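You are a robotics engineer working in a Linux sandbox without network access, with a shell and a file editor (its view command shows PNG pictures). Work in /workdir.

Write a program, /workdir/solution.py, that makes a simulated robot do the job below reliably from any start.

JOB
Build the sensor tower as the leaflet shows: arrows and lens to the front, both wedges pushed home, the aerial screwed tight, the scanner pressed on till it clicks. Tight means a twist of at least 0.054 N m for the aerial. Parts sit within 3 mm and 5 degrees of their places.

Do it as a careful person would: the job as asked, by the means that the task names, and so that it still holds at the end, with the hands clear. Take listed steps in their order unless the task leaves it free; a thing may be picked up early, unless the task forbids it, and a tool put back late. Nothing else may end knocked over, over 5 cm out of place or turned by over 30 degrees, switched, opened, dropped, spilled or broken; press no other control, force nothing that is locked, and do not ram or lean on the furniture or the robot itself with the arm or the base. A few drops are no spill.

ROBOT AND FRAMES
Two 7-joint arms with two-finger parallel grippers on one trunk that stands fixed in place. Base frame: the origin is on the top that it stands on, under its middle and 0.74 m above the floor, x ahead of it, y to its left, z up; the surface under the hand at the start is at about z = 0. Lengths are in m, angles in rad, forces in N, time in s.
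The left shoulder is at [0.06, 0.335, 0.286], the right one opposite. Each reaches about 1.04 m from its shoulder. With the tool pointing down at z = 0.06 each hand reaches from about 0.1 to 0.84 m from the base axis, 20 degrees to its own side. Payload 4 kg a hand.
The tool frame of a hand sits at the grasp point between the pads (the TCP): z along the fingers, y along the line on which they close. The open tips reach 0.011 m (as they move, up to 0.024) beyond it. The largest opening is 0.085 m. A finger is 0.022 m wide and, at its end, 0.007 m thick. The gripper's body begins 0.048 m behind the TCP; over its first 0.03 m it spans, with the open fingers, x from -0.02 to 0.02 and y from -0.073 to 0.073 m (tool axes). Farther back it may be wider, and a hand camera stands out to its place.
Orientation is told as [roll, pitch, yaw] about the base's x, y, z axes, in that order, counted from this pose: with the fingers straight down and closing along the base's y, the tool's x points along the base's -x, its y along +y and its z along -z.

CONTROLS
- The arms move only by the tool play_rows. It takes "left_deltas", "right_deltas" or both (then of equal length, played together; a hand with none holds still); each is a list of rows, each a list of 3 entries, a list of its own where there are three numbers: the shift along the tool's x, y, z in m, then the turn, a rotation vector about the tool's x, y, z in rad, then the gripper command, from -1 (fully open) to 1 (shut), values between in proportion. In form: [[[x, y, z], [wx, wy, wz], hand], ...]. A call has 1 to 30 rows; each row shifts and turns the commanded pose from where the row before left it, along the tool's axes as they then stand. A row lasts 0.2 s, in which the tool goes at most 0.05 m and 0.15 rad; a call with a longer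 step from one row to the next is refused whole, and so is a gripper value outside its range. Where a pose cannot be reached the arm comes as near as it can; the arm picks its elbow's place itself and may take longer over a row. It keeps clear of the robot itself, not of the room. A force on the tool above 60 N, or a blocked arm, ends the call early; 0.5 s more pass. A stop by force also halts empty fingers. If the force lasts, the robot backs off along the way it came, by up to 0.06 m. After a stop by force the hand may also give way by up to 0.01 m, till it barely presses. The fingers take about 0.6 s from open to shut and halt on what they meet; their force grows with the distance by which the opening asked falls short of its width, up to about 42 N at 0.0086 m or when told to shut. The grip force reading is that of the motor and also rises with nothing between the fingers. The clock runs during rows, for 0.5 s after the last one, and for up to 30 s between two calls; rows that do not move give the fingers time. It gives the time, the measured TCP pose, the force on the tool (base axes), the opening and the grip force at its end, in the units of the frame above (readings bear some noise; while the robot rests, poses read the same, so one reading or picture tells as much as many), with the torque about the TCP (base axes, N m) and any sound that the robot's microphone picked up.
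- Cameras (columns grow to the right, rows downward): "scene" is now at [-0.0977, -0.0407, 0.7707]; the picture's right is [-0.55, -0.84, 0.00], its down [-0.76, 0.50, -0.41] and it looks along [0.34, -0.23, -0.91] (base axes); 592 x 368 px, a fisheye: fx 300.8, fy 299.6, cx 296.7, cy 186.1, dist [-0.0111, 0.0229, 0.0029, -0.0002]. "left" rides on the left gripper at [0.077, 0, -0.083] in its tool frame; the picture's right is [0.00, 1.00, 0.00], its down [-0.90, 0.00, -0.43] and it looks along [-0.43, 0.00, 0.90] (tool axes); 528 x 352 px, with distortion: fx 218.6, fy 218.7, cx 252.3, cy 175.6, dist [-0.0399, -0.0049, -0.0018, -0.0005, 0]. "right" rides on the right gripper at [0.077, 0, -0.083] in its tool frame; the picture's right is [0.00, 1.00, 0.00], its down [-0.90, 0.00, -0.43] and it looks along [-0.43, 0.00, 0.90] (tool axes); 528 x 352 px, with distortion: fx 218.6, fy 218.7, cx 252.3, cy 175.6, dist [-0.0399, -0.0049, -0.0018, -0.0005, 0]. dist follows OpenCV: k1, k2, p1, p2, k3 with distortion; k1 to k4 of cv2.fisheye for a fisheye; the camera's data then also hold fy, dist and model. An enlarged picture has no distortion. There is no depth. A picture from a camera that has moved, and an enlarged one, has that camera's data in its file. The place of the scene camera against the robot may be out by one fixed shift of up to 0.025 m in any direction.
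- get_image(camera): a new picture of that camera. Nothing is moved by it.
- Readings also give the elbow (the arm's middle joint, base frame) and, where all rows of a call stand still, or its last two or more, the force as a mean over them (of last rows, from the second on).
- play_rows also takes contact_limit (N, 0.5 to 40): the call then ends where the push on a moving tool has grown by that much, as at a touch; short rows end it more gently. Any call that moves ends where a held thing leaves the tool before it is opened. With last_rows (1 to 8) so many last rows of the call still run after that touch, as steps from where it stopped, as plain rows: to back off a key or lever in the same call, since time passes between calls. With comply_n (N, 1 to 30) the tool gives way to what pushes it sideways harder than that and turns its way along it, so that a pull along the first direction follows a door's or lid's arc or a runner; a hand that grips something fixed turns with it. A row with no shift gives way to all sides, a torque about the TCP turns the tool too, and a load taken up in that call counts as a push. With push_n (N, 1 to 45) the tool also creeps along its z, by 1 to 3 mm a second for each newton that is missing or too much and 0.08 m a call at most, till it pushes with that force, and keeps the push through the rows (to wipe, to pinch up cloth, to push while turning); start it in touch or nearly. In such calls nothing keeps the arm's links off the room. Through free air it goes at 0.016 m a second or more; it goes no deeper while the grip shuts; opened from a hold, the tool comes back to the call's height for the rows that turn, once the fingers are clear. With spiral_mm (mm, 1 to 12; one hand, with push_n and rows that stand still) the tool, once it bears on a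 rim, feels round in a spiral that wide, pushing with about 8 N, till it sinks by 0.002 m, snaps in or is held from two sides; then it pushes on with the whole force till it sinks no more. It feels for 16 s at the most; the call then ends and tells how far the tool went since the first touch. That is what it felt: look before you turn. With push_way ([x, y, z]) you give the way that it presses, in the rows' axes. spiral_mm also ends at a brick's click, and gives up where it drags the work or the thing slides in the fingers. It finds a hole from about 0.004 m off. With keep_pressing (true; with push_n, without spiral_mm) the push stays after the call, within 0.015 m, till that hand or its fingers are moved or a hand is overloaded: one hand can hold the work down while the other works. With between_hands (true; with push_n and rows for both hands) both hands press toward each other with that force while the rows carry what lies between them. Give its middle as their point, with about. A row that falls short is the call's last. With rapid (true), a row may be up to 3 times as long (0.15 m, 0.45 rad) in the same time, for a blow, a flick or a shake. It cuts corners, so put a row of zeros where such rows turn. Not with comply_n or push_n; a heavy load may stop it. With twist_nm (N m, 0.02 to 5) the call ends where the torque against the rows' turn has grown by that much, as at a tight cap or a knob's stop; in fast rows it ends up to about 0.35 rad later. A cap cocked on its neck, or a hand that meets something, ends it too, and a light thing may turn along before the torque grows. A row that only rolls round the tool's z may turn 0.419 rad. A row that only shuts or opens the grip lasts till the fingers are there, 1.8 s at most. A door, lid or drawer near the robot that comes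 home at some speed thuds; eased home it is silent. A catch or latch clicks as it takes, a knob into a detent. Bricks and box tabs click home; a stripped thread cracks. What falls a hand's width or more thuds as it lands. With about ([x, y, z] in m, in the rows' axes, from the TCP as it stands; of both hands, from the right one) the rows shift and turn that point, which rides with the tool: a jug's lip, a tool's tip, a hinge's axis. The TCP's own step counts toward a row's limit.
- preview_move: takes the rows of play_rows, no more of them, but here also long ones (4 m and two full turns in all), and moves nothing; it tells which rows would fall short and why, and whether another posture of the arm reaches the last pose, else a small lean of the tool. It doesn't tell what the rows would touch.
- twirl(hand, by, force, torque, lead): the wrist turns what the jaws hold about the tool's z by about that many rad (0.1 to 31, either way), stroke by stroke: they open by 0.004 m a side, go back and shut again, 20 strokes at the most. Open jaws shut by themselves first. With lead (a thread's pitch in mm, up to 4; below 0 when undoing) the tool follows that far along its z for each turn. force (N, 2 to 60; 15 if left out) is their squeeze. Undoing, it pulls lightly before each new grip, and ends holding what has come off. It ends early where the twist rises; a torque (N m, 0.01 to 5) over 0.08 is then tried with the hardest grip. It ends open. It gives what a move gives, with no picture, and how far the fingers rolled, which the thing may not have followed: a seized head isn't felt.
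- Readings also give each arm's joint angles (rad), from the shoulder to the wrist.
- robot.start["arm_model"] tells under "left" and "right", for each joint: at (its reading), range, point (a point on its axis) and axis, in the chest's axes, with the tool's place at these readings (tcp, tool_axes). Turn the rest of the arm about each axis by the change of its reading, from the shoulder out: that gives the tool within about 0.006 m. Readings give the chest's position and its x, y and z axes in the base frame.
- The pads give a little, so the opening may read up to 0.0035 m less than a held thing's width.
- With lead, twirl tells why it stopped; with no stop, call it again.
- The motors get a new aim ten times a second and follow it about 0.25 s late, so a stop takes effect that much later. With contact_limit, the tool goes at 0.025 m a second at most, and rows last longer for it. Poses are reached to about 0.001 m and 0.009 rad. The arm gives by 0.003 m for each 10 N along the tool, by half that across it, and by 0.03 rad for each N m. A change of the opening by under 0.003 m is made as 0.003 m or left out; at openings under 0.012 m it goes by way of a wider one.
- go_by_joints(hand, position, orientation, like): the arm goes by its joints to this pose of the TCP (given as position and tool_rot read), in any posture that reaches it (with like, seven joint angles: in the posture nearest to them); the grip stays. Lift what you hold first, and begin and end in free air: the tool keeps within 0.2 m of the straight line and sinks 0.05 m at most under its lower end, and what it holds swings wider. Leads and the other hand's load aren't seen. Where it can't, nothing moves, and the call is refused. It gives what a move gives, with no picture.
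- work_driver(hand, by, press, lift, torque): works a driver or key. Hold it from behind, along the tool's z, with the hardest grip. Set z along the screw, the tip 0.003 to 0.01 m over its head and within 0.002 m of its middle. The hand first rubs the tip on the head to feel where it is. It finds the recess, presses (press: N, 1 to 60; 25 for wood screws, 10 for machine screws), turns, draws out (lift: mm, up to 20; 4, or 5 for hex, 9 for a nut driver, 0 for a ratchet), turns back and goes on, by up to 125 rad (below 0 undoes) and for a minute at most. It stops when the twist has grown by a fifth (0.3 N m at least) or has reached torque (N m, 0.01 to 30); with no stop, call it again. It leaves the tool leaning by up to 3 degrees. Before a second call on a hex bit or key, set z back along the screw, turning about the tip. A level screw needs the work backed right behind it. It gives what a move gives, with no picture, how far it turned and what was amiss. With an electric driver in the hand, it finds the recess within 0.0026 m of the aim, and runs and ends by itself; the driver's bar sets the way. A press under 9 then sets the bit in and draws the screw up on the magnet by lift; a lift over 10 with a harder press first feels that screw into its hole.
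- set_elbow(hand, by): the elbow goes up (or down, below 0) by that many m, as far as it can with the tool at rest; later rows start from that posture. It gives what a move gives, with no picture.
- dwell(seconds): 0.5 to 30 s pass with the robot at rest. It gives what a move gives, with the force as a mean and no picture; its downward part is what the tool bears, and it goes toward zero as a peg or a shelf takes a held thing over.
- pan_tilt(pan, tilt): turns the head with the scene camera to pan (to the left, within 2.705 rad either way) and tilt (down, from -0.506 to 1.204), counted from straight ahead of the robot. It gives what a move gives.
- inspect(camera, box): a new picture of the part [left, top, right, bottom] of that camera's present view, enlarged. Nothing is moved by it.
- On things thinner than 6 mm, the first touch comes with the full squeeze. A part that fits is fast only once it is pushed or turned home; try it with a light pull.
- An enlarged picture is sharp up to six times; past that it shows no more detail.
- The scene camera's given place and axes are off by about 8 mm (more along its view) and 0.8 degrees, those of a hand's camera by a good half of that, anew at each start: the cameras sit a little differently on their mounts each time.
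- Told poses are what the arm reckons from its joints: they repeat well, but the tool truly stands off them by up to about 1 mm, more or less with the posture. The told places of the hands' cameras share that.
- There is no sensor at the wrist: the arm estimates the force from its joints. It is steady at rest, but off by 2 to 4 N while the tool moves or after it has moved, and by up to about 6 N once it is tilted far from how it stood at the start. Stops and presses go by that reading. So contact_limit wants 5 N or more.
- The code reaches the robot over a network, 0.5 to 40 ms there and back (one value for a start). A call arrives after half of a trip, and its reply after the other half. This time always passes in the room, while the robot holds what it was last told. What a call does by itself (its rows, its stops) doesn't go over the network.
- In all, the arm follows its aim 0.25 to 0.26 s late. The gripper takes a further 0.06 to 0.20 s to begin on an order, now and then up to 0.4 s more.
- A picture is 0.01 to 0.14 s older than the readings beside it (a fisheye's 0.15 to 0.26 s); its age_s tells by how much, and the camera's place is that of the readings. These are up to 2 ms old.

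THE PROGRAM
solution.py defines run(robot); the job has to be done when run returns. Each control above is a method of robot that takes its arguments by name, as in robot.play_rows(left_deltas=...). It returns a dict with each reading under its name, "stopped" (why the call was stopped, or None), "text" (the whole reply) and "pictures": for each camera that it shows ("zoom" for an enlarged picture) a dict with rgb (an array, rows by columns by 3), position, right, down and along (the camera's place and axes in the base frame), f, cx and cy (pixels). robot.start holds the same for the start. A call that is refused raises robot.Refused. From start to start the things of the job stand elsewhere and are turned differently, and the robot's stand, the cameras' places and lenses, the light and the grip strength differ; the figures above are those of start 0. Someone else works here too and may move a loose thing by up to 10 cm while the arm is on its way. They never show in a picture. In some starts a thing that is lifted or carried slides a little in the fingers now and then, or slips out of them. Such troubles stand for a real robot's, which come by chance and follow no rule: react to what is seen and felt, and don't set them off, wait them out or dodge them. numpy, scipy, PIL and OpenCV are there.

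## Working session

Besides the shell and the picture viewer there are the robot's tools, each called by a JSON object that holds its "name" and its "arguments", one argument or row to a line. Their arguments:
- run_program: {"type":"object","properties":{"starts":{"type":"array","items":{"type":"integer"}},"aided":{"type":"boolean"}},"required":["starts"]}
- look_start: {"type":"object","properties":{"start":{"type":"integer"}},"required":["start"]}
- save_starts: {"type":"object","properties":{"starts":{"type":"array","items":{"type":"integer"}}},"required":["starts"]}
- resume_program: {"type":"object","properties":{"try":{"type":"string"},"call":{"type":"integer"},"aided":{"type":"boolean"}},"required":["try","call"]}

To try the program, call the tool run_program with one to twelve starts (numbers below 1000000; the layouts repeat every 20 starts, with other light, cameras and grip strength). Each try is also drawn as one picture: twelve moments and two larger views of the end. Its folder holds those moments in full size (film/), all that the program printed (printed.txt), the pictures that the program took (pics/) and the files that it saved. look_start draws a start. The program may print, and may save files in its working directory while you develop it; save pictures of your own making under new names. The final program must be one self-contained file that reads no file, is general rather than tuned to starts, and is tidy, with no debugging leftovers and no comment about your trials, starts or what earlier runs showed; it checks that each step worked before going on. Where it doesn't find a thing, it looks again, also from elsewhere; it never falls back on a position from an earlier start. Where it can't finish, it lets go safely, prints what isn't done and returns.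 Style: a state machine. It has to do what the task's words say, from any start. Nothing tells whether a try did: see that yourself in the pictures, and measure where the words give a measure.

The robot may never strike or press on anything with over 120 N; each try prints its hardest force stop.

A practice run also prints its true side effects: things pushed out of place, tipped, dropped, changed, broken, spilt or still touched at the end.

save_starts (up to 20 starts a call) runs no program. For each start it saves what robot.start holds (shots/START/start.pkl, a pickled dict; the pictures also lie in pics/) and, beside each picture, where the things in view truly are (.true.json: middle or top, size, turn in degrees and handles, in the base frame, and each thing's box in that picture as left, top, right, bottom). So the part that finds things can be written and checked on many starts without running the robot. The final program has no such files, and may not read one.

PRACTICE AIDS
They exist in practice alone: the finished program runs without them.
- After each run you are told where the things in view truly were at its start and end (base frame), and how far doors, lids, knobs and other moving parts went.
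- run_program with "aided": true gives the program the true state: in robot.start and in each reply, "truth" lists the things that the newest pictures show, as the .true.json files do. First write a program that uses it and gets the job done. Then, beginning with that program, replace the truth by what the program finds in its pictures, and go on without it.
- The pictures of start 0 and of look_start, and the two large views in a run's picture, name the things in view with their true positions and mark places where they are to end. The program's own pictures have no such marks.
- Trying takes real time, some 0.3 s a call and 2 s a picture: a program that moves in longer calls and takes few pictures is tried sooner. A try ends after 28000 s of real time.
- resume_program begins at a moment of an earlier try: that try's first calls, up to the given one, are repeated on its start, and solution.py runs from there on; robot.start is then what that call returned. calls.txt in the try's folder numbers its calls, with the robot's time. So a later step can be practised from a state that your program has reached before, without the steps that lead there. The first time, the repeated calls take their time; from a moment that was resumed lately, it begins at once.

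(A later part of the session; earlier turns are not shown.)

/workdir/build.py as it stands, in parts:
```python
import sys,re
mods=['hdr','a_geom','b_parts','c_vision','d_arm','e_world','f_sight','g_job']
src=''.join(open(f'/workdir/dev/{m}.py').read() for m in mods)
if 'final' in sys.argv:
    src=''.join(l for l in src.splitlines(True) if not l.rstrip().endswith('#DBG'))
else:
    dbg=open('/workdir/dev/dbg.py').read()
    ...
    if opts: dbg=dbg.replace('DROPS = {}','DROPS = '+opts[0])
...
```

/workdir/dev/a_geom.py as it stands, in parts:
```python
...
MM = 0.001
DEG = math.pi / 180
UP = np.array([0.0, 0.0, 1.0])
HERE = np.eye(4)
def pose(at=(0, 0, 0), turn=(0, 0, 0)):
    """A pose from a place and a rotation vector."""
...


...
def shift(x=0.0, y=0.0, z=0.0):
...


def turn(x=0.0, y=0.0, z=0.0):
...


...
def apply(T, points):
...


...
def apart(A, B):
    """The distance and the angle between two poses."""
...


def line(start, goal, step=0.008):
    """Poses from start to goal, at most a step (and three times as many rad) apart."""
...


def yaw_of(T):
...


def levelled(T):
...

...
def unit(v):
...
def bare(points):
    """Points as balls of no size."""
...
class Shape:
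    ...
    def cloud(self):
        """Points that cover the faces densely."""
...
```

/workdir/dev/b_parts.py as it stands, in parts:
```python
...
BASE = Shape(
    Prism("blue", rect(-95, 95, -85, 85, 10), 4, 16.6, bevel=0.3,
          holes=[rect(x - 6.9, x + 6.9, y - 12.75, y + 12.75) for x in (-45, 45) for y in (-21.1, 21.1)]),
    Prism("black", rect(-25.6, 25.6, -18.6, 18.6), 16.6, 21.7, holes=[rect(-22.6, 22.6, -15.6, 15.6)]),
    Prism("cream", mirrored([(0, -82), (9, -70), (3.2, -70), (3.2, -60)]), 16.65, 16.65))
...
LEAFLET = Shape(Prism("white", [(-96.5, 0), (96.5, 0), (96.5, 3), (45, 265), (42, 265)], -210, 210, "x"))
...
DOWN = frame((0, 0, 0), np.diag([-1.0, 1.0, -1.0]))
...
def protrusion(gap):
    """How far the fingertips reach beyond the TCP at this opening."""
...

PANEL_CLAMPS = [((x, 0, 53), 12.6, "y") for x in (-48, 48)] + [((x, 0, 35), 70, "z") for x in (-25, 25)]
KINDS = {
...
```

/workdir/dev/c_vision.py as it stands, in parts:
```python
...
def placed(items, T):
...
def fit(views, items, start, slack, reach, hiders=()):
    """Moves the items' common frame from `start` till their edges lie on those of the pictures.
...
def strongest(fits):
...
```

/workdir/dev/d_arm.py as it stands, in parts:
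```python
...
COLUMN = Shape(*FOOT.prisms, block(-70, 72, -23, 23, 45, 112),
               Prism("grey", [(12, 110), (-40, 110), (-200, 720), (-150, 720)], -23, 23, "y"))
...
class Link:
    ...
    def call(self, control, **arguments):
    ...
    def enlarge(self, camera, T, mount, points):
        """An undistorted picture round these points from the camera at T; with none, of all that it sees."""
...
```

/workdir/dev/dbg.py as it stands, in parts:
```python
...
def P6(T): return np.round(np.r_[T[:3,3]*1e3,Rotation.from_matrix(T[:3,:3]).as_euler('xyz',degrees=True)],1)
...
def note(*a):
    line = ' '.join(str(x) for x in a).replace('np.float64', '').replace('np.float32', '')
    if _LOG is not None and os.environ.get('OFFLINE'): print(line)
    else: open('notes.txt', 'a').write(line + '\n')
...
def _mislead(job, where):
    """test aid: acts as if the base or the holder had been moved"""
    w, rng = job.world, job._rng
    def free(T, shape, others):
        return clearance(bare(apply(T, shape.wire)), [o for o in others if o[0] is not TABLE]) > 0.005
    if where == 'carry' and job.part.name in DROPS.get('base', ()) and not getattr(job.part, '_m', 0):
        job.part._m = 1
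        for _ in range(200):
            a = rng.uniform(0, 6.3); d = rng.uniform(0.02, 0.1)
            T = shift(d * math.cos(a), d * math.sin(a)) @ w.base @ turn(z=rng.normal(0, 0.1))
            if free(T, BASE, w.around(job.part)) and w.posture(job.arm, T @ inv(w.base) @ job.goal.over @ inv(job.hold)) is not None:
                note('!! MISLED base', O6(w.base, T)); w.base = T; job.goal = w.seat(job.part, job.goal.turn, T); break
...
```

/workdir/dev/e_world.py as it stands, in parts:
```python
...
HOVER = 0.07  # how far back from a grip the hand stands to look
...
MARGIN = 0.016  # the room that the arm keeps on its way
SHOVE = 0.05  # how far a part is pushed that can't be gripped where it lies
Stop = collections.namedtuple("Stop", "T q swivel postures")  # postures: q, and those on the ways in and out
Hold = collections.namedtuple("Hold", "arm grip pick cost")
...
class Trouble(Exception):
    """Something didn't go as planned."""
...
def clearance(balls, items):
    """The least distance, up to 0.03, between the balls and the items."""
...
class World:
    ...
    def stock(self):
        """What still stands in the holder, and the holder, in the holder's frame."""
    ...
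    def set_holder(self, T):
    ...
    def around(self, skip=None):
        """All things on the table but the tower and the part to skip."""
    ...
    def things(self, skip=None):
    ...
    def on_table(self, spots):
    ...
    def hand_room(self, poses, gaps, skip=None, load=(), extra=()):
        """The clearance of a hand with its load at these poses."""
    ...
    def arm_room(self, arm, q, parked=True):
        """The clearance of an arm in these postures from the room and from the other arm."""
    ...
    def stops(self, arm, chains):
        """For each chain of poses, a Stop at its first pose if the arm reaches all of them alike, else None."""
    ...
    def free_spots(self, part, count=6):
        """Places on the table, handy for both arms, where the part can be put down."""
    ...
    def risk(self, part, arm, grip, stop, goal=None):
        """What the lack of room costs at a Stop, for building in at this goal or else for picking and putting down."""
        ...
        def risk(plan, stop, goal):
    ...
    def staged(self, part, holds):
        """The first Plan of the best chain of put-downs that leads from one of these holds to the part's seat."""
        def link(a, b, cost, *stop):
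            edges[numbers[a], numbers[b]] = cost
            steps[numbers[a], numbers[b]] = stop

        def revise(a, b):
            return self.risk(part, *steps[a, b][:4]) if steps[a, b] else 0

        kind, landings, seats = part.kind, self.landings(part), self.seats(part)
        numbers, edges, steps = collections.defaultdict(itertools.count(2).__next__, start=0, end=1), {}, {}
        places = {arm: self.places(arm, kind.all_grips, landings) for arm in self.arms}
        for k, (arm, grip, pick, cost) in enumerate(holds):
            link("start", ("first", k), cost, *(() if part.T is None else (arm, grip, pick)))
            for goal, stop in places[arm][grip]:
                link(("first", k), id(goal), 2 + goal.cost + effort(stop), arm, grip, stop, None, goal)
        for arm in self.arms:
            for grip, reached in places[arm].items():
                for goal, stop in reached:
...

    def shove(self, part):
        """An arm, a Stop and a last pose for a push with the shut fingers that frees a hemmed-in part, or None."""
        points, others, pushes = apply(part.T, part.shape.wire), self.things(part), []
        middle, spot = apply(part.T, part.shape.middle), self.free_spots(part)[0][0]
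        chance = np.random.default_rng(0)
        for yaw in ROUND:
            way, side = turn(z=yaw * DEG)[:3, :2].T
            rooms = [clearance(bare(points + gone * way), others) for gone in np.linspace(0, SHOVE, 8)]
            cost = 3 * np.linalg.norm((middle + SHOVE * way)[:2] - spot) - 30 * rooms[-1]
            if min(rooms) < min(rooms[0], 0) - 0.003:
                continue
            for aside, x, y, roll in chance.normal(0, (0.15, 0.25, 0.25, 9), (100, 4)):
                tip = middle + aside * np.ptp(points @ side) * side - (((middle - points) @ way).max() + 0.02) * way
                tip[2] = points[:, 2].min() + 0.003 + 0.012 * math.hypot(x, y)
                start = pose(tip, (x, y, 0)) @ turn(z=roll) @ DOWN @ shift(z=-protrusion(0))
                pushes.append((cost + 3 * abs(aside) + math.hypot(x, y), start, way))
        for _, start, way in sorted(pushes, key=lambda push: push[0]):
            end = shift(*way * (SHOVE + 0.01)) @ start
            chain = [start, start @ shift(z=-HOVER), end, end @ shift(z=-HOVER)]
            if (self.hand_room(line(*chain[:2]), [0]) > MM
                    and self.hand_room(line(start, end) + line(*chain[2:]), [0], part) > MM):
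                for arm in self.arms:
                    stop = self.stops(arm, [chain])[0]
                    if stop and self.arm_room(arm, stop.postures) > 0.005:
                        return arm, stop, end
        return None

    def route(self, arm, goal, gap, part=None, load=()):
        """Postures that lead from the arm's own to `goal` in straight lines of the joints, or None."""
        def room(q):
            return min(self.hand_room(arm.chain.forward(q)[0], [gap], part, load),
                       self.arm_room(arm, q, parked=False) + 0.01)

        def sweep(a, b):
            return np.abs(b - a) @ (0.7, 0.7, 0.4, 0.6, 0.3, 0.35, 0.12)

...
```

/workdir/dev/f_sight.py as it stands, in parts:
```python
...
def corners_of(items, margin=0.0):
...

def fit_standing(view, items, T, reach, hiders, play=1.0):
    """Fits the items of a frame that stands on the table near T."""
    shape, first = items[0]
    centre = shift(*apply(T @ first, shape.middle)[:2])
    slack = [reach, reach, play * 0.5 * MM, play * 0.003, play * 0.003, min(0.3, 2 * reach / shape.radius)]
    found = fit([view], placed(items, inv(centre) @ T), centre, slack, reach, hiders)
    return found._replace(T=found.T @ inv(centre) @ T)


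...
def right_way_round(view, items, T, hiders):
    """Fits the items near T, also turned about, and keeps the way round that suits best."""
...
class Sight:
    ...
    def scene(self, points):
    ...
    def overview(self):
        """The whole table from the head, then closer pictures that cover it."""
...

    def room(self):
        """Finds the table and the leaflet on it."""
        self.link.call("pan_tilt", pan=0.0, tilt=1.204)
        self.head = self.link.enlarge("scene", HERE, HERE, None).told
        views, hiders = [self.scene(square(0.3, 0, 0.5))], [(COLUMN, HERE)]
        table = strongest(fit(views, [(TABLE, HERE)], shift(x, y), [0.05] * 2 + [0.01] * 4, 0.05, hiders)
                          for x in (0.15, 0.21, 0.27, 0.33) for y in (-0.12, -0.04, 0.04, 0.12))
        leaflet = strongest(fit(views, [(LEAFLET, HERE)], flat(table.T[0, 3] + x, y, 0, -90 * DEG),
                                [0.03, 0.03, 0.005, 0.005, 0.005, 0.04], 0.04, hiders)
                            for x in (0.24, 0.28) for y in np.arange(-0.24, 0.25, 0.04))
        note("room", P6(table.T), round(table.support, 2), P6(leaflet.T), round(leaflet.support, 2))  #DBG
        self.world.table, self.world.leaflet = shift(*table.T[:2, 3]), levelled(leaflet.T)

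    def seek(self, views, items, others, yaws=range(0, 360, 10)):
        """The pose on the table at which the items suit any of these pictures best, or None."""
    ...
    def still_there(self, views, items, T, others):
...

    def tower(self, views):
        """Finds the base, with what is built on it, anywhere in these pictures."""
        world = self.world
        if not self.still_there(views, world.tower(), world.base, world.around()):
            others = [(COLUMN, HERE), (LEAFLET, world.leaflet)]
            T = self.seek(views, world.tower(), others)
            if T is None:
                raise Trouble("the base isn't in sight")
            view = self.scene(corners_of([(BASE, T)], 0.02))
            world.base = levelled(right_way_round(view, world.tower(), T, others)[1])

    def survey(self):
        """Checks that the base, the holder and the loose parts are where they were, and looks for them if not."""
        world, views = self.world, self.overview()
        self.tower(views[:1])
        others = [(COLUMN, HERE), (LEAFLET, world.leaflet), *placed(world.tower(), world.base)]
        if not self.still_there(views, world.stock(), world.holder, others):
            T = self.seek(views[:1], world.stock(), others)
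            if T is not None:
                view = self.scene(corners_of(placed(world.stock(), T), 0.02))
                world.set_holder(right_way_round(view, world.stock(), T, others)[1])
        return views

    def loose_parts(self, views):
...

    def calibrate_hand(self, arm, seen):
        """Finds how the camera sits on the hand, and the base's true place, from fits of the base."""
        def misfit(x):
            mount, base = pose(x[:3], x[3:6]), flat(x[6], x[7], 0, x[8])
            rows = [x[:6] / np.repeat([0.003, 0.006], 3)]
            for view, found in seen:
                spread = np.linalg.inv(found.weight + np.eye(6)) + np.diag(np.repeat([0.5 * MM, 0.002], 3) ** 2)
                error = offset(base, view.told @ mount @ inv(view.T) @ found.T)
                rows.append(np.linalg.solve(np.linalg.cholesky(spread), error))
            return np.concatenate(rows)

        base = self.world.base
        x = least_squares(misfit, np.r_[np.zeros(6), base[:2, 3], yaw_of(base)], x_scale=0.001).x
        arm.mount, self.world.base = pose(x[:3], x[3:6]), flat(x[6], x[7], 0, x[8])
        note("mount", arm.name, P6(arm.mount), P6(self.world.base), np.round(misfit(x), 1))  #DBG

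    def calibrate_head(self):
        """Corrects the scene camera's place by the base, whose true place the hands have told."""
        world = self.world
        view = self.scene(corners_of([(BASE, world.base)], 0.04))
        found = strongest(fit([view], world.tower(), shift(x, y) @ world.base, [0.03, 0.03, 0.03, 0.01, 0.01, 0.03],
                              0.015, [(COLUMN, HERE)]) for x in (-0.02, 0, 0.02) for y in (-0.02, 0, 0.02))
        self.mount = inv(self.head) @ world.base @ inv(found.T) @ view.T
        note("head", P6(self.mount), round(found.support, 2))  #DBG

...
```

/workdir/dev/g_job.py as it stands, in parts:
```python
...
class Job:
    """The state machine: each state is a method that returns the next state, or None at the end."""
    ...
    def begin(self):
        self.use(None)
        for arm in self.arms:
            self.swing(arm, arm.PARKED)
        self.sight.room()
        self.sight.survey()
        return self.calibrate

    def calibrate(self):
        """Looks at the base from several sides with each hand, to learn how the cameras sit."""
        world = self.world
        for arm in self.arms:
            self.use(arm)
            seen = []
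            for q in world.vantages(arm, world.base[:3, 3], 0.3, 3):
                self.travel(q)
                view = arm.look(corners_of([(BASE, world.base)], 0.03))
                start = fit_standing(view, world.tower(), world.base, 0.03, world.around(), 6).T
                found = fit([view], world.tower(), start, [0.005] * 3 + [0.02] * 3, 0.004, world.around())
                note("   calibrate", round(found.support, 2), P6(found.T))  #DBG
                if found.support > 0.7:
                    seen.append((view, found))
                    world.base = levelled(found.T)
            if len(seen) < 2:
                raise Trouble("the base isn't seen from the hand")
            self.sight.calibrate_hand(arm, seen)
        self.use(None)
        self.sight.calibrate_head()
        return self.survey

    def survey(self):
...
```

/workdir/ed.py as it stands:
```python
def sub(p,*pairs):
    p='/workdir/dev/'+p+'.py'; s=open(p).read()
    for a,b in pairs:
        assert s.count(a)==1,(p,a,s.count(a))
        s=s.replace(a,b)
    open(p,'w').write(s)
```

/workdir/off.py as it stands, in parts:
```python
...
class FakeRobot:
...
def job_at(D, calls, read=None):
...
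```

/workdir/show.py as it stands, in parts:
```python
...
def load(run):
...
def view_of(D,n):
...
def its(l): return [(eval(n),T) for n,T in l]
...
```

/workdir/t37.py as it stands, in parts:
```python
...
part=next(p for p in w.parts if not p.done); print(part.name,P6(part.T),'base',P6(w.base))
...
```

View /workdir/runs/027_start122/film.png

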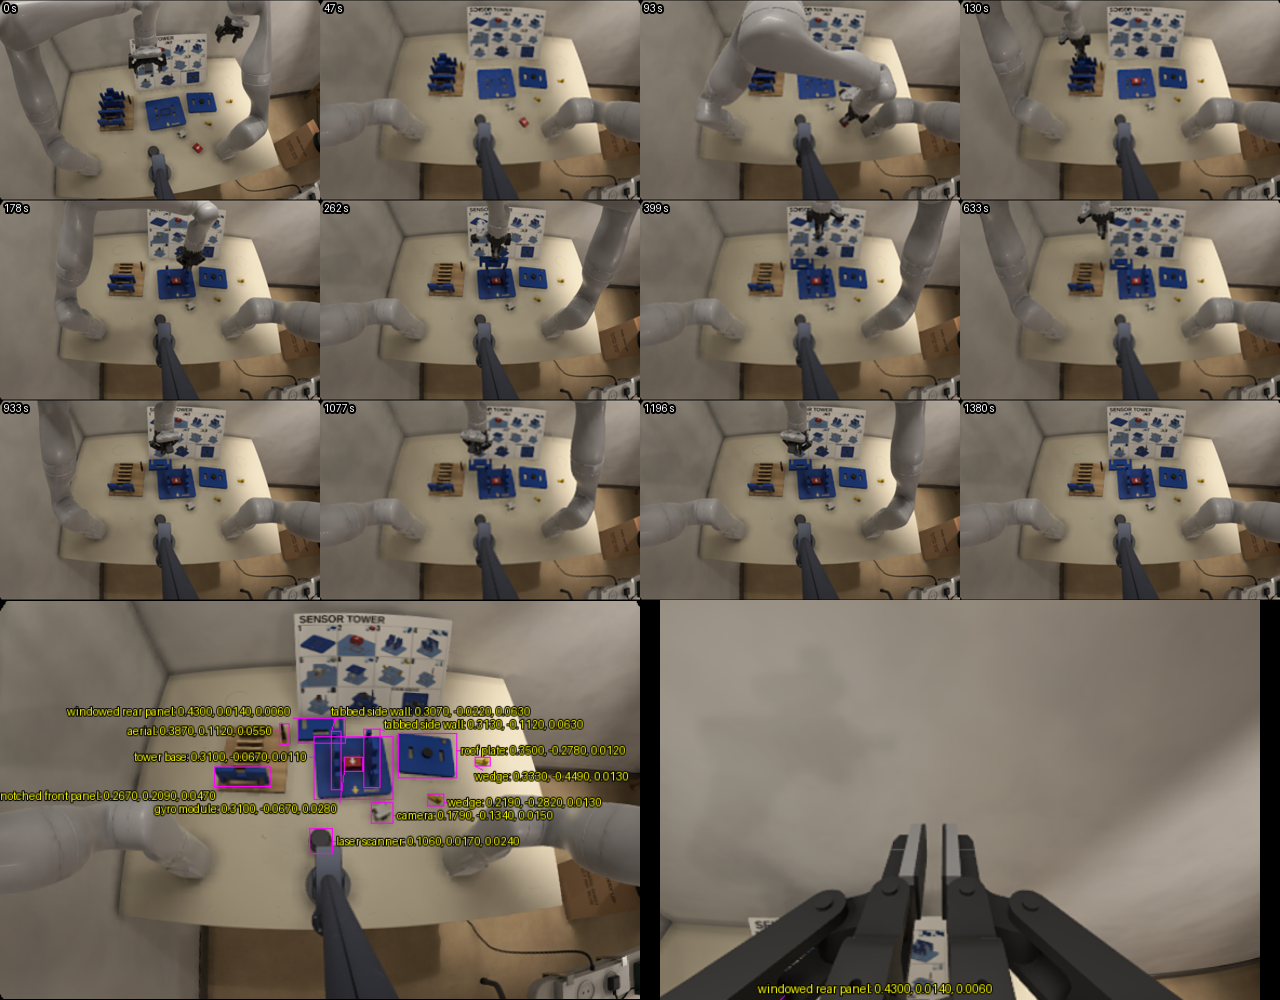

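```bash
cd /workdir && python - <<'E'
exec(open('ed.py').read())
sub('e_world',
("""SHOVE = 0.05  # how far a part is pushed that can't be gripped where it lies
""",""),
("""            rooms = [clearance(bare(points + gone * way), others) for gone in np.linspace(0, SHOVE, 8)]
            cost = 3 * np.linalg.norm((middle + SHOVE * way)[:2] - spot) - 30 * rooms[-1]
            if min(rooms) < min(rooms[0], 0) - 0.003:
                continue
            for aside, x, y, roll in chance.normal(0, (0.15, 0.25, 0.25, 9), (100, 4)):
""","""            least, ends = min(clearance(bare(points), others), 0) - 0.003, []
            for gone in np.arange(0.01, 0.25, 0.01):
                room = clearance(bare(points + gone * way), others)
                if room < least or not self.on_table(1.1 * gone * way[:2] + points[:, :2]).all():
                    break
                if gone > 0.025:
                    ends.append((np.linalg.norm((middle + gone * way)[:2] - spot) + 2 * gone - 40 * room, gone))
            for aside, x, y, roll in chance.normal(0, (0.15, 0.25, 0.25, 9), (100 * bool(ends), 4)):
                cost, gone = min(ends[:chance.integers(1, 2 * len(ends))])
"""),
("""                pushes.append((cost + 3 * abs(aside) + math.hypot(x, y), start, way))
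        for _, start, way in sorted(pushes, key=lambda push: push[0]):
            end = shift(*way * (SHOVE + 0.01)) @ start
""","""                pushes.append((cost + 3 * abs(aside) + math.hypot(x, y), start, shift(*way * (gone + 0.01)) @ start))
        for _, start, end in sorted(pushes, key=lambda push: push[0]):
"""))
sub('f_sight',
("""    def room(self):
        \"\"\"Finds the table and the leaflet on it.\"\"\"
        self.link.call("pan_tilt", pan=0.0, tilt=1.204)
        self.head = self.link.enlarge("scene", HERE, HERE, None).told
""","""    def face_table(self):
        self.link.call("pan_tilt", pan=0.0, tilt=1.204)
        self.head = self.link.enlarge("scene", HERE, HERE, None).told

    def room(self):
        \"\"\"Finds the table and the leaflet on it.\"\"\"
"""),
("""    def tower(self, views):
        \"\"\"Finds the base, with what is built on it, anywhere in these pictures.\"\"\"
        world = self.world
        if not self.still_there(views, world.tower(), world.base, world.around()):
            others = [(COLUMN, HERE), (LEAFLET, world.leaflet)]
            T = self.seek(views, world.tower(), others)
            if T is None:
                raise Trouble("the base isn't in sight")
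            view = self.scene(corners_of([(BASE, T)], 0.02))
            world.base = levelled(right_way_round(view, world.tower(), T, others)[1])

    def survey(self):
        \"\"\"Checks that the base, the holder and the loose parts are where they were, and looks for them if not.\"\"\"
        world, views = self.world, self.overview()
        self.tower(views[:1])
        others = [(COLUMN, HERE), (LEAFLET, world.leaflet), *placed(world.tower(), world.base)]
        if not self.still_there(views, world.stock(), world.holder, others):
            T = self.seek(views[:1], world.stock(), others)
            if T is not None:
                view = self.scene(corners_of(placed(world.stock(), T), 0.02))
                world.set_holder(right_way_round(view, world.stock(), T, others)[1])
        return views
""","""    def locate(self, views, items, last, others):
        \"\"\"The pose of the base or the holder with its parts. Where a fallen part hides it, it keeps its last pose.\"\"\"
        if self.still_there(views, items, last, others):
            return last
        if last is not None:
            T = self.seek(views[:1], items, others, yaw_of(last) / DEG + np.arange(-40, 41, 10))
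            return levelled(T) if T is not None and apart(last, T)[0] < 0.15 else last
        T = self.seek(views[:1], items, others)
        if T is None:
            raise Trouble("the base or the holder isn't in sight")
        return levelled(right_way_round(self.scene(corners_of(placed(items, T), 0.02)), items, T, others)[1])

    def survey(self):
        \"\"\"Checks that the base and the holder are where they were, and looks for them if not.\"\"\"
        world, views = self.world, self.overview()
        others = [(COLUMN, HERE), (LEAFLET, world.leaflet)]
        world.base = self.locate(views[:1], world.tower(), world.base, others)
        world.set_holder(self.locate(views, world.stock(), world.holder, others + placed(world.tower(), world.base)))
        return views
"""),
("""    def calibrate_hand(self, arm, seen):""","""    def roughly(self, view, play):
        \"\"\"Fits the base to a picture whose camera may be some centimetres off its told place.\"\"\"
        world, hiders = self.world, [(COLUMN, HERE)]
        return strongest(fit([view], world.tower(), shift(x, y) @ world.base, [0.02, 0.02, *play, 0.05], 0.015, hiders)
                         for x, y in itertools.product(np.linspace(-0.06, 0.06, 7), repeat=2))

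    def calibrate_hand(self, arm, seen):"""),
("""        view = self.scene(corners_of([(BASE, world.base)], 0.04))
        found = strongest(fit([view], world.tower(), shift(x, y) @ world.base, [0.03, 0.03, 0.03, 0.01, 0.01, 0.03],
                              0.015, [(COLUMN, HERE)]) for x in (-0.02, 0, 0.02) for y in (-0.02, 0, 0.02))
""","""        view = self.scene(corners_of([(BASE, world.base)], 0.05))
        found = self.roughly(view, (0.03, 0.01, 0.01))
        if found.support < 0.6:
            raise Trouble("the base isn't seen from the head")
"""))
sub('g_job',
("""        self.sight.room()
        self.sight.survey()
        return self.calibrate
""","""        self.world.base = None
        self.sight.face_table()
        self.sight.room()
        self.sight.survey()
        return self.calibrate
"""),
("""                start = fit_standing(view, world.tower(), world.base, 0.03, world.around(), 6).T
                found = fit([view], world.tower(), start, [0.005] * 3 + [0.02] * 3, 0.004, world.around())
""","""                start = self.sight.roughly(view, (0.004, 0.02, 0.02)).T
                found = fit([view], world.tower(), start, [0.005] * 3 + [0.02] * 3, 0.004, [(COLUMN, HERE)])
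"""),
("""        self.sight.calibrate_head()
""","""        self.sight.calibrate_head()
        self.sight.room()
"""))
sub('f_sight',("def fit_standing(view, items, T, reach, hiders, play=1.0):","def fit_standing(view, items, T, reach, hiders):"),
("[reach, reach, play * 0.5 * MM, play * 0.003, play * 0.003, min(","[reach, reach, 0.5 * MM, 0.003, 0.003, min("))
sub('dbg',("    if where == 'carry' and job.part.name in","    if where == 'carry' and job.goal.turn is not None and job.part.name in"))
E
for c in 163 189 216; do python t37.py 027_start122 $c 2>&1 | tail -1; done
cat > t41.py <<'E'
exec(open('/workdir/off.py').read())
import re,time
for d in ['027_start132','027_start129','026_start116','026_start113']:
    D=load(d); L=open(f'runs/{d}/notes.txt').read()
    r=FakeRobot(); r.start=D['start']; job=Job(r); w=job.world
    for n in [int(x) for x in re.findall(r'#(\d+) view (?:left|right)',L)[:3]]:
        v=view_of(D,n); F=[f for f in D['fits'] if f['n']==n]; v.robot=its(F[0]['hiders'])[-3:]
        w.base=levelled(F[0]['start']@F[0]['items'][0][1]); t=time.time(); f=job.sight.roughly(v,(0.004,0.02,0.02))
        g=fit([v],w.tower(),f.T,[0.005]*3+[0.02]*3,0.004,[(COLUMN,HERE)])
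        print(d,n,P6(w.base)[:2],round(f.support,2),round(g.support,2),P6(g.T),'%.1f'%(time.time()-t))
E
python t41.py
```

```text
shove ('left', array([ 430.3, -132.7,   28.5, -174.2,    1.4,  121.5]), array([ 430.3,  -92.7,   28.5, -174.2,    1.4,  121.5])) 0.17006564140319824
shove ('left', array([ 437.2,  -81.5,   28.6, -174.2,    1.4,  121.5]), array([ 437.2,  -41.5,   28.6, -174.2,    1.4,  121.5])) 0.3042941093444824
shove ('left', array([ 434. , -126.3,   28.8, -174.2,    1.4,  121.5]), array([ 434. ,  -86.3,   28.8, -174.2,    1.4,  121.5])) 0.0874791145324707
027_start132 16 [261.2  30.6] 0.97 0.97 [303.3  40.1  -2.7   0.3   0.4 -89.6] 1.2
027_start132 18 [261.2  30.6] 0.94 0.94 [306.1  27.8  -2.3   0.3  -0.2 -89.6] 1.1
027_start132 20 [261.2  30.6] 0.91 0.91 [294.1  33.8  -2.5  -0.5   0.1 -89.6] 1.6
027_start129 16 [311.9 105.4] 0.85 0.86 [314.1  94.5   5.1   0.   -0.3 -99.8] 1.3
027_start129 18 [314.1  94.5] 0.96 0.96 [315.2  88.2   4.9  -0.5   0.1 -99.8] 1.2
027_start129 20 [315.2  88.2] 0.95 0.94 [309.5  91.5   4.5   0.3   0.4 -99.8] 1.2
026_start116 16 [246.9 126. ] 0.84 0.85 [243.3 116.6  -0.3   0.5  -0.2  -3.2] 1.3
026_start116 18 [243.3 116.6] 0.94 0.94 [245.2 112.9  -0.4  -0.4  -0.4  -3.3] 1.0
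026_start116 20 [245.2 112.9] 0.83 0.83 [241.2 113.9  -0.2  -0.1   0.5  -3.3] 1.4
026_start113 16 [334.4  -8.3] 0.89 0.9 [350.5  -4.1  -4.1   0.1  -0.2   0.4] 1.4
026_start113 18 [350.5  -4.1] 0.97 0.97 [343.    9.8  -4.7  -0.1  -0.1   0.4] 1.0
026_start113 20 [343.    9.8] 0.85 0.85 [358.9   7.3  -4.1  -0.2   0.4   0.4] 1.6
```

```bash
cd /workdir && python - <<'E'
exec(open('ed.py').read())
s=open('dev/e_world.py').read()
a=s.index('    def shove(self, part):'); b=s.index('    def route(self, arm, goal')
s=s[:a]+'''    def slides(self, part):
        """The shifts along the table that are free for a part, with their costs. Loose parts may give way."""
        points, others, spot = apply(part.T, part.shape.wire), self.things(part), self.free_spots(part)[0][0]
        fixed = [(shape, T) for shape, T in others if not any(T is p.T and p.berth is None for p in self.parts)]
        least = min(clearance(bare(points), fixed), 0) - 0.003
        for yaw in range(0, 360, 4):
            bumped = False
            for by in np.arange(0.01, 0.3, 0.01)[:, None] * turn(z=yaw * DEG)[:3, 0]:
                there = points + by
                if clearance(bare(there), fixed) < least or not self.on_table((there + 0.1 * by)[:, :2]).all():
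                    break
                room, length = clearance(bare(there), others), np.linalg.norm(by)
                bumped |= room < least
                if length > 0.025:
                    yield np.linalg.norm(there[:, :2].mean(0) - spot) + 2 * length - 50 * room + 0.3 * bumped, by

    def shove(self, part):
        """An arm, a Stop and a last pose for a push with the shut fingers that frees a hemmed-in part, or None."""
        points, middle = apply(part.T, part.shape.wire), apply(part.T, part.shape.middle)
        chance, pushes = np.random.default_rng(0), []
        for cost, by in self.slides(part):
            way, side = unit(by), np.cross(UP, unit(by))
            for aside, x, y, roll in chance.normal(0, (0.15, 0.25, 0.25, 9), (12, 4)):
                tip = middle + aside * np.ptp(points @ side) * side - (((middle - points) @ way).max() + 0.02) * way
                tip[2] = points[:, 2].min() + 0.003 + 0.012 * math.hypot(x, y)
                start = pose(tip, (x, y, 0)) @ turn(z=roll) @ DOWN @ shift(z=-protrusion(0))
                pushes.append((cost + 3 * abs(aside) + math.hypot(x, y), start, shift(*by + 0.01 * way) @ start))
        for _, start, end in sorted(pushes, key=lambda push: push[0]):
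            chain = [start, start @ shift(z=-HOVER), end, end @ shift(z=-HOVER)]
            if (self.hand_room(line(*chain[:2]), [0]) > MM
                    and self.hand_room(line(start, end) + line(*chain[2:]), [0], part) > MM):
                for arm in self.arms:
                    stop = self.stops(arm, [chain])[0]
                    if stop and self.arm_room(arm, stop.postures) > 0.005:
                        return arm, stop, end
        return None

'''+s[b:]
open('dev/e_world.py','w').write(s)
sub('b_parts',("[((x, 0, 35), 70, \"z\") for x in (-25, 25)]","[((x, 0, 35), 70, \"z\") for x in (-57, -25, 25, 57)]"))
E
for c in 163 189 216; do python t37.py 027_start122 $c 2>&1 | tail -2; done;  python t37.py 026_start116 281 | tail -2
```

```text
None 39.51227116584778
shove ('left', array([431.8,  36.9,  28.3, 176.5,  -3.6, -41.6]), array([430.4,  -3.1,  28.3, 176.5,  -3.6, -41.6])) 0.6172845363616943
None 40.21563649177551
shove ('left', array([454.4, -90.9,  29.7, 172.3, -11.8,  85. ]), array([444.7, -52.1,  29.7, 172.3, -11.8,  85. ])) 1.4943318367004395
None 38.95412230491638
shove ('left', array([ 436.9, -127.4,   28.8, -174.2,    1.4,  121.5]), array([ 435.2,  -77.4,   28.8, -174.2,    1.4,  121.5])) 0.19130897521972656
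None 35.13011574745178
shove ('left', array([ 360.9,   -5.9,   27.9, -173.7,    3.1,  -58.7]), array([ 367.1,   53.8,   27.9, -173.7,    3.1,  -58.7])) 1.3723256587982178
```

```bash
cd /workdir && cat > t42.py <<'E'
exec(open('/workdir/off.py').read())
D=load(sys.argv[1]); job=job_at(D,int(sys.argv[2])); w=job.world
part=next(p for p in w.parts if not p.done)
print(P6(part.T),P6(w.base),P6(w.leaflet),P6(w.holder),w.free_spots(part)[0])
g=collections.defaultdict(list)
for c,by in w.slides(part): g[round(math.degrees(math.atan2(by[1],by[0])))].append((round(c,2),round(np.linalg.norm(by),2)))
for k,v in g.items(): print(k,v[-1][1],min(v))
im=np.full((700,1000,3),255,np.uint8)
for s,T in w.things():
    for p in apply(T,s.cloud[::3] if s is not LEAFLET else s.wire): cv2.circle(im,(int(500-p[1]*1000),int(680-p[0]*1000)),1,(0,0,255) if s is part.shape else (min(255,int(p[2]*2000)),80,0),-1)
cv2.imwrite('m.png',im)
E
python t42.py 027_start122 189 | sed 's/np.float64//g'
```

```text
[471.1   1.9   6.4 -90.    0.   91. ] [309.5 -68.6   0.4   0.   -0.3 -86.2] [ 567.5 -143.5    0.     0.     0.   -88. ] [341.  190.1   0.    0.    0.  -92.7] (array([0.1 , 0.16]), (-0.2885232624186553))
84 0.03 ((0.65), (0.03))
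88 0.03 ((0.56), (0.03))
92 0.03 ((0.46), (0.03))
96 0.03 ((0.42), (0.03))
100 0.03 ((0.42), (0.03))
104 0.03 ((0.39), (0.03))
108 0.04 ((0.38), (0.03))
112 0.04 ((0.48), (0.03))
116 0.04 ((0.58), (0.03))
120 0.04 ((0.62), (0.03))
124 0.04 ((0.62), (0.03))
128 0.04 ((0.62), (0.03))
132 0.05 ((0.62), (0.03))
136 0.05 ((0.62), (0.03))
140 0.05 ((0.62), (0.03))
144 0.06 ((0.62), (0.03))
148 0.06 ((0.62), (0.03))
152 0.07 ((0.62), (0.03))
156 0.09 ((0.62), (0.03))
160 0.11 ((0.62), (0.03))
164 0.07 ((0.62), (0.03))
168 0.12 ((0.62), (0.03))
172 0.07 ((0.62), (0.03))
176 0.11 ((0.62), (0.03))
180 0.06 ((0.62), (0.03))
-176 0.06 ((0.62), (0.03))
-172 0.09 ((0.63), (0.03))
-168 0.07 ((0.63), (0.03))
-164 0.12 ((0.63), (0.03))
-160 0.1 ((0.63), (0.03))
-156 0.1 ((0.63), (0.03))
-152 0.07 ((0.64), (0.03))
-148 0.11 ((0.64), (0.03))
-144 0.08 ((0.64), (0.03))
-140 0.08 ((0.64), (0.03))
-136 0.1 ((0.65), (0.03))
-132 0.13 ((0.65), (0.03))
-128 0.1 ((0.65), (0.03))
-124 0.12 ((0.65), (0.03))
-120 0.18 ((0.66), (0.03))
-116 0.13 ((0.66), (0.03))
-112 0.17 ((0.66), (0.03))
-108 0.29 ((0.59), (0.03))
-104 0.29 ((0.5), (0.03))
-100 0.29 ((0.44), (0.03))
-96 0.29 ((0.45), (0.03))
-92 0.29 ((0.48), (0.04))
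-88 0.29 ((0.58), (0.03))
-84 0.04 ((0.68), (0.03))
```

View /workdir/m.png

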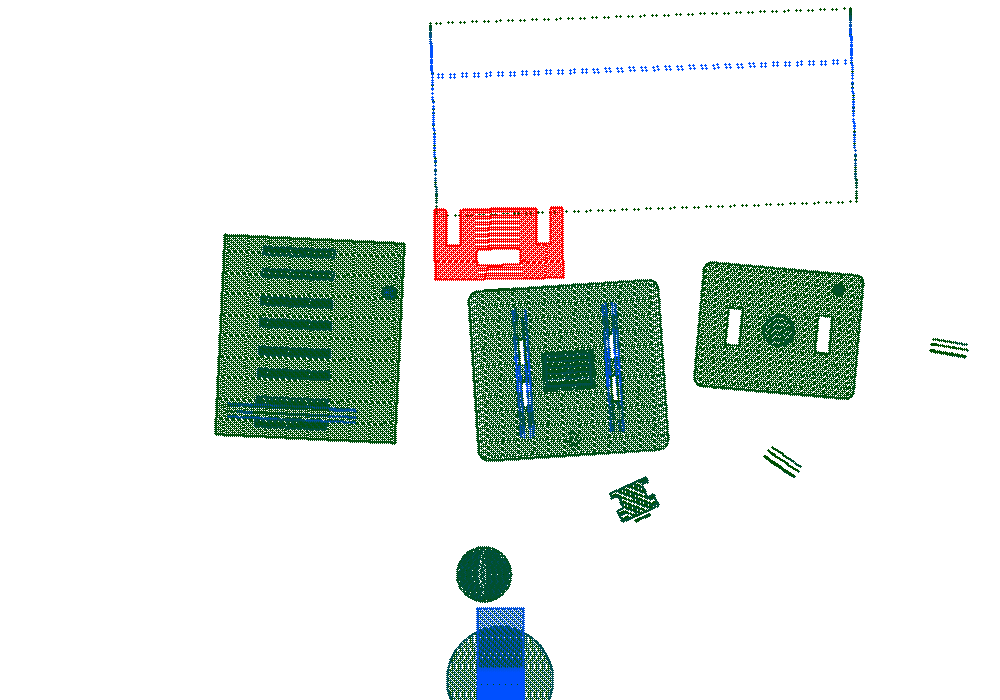

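```bash
cd /workdir && python - <<'E'
exec(open('ed.py').read())
sub('e_world',
("least = min(clearance(bare(points), fixed), 0) - 0.003","least = np.clip(clearance(bare(points), fixed) - 0.002, -0.005, -0.002)"),
("""        kind, landings, seats = part.kind, self.landings(part), self.seats(part)
""","""        if part.T is not None and all(self.risk(part, *hold[:3]) == math.inf for hold in holds):
            return None
        kind, landings, seats = part.kind, self.landings(part), self.seats(part)
"""))
E
python build.py; cp -r dev bak/dev_1400
```

```text
2318 lines
```

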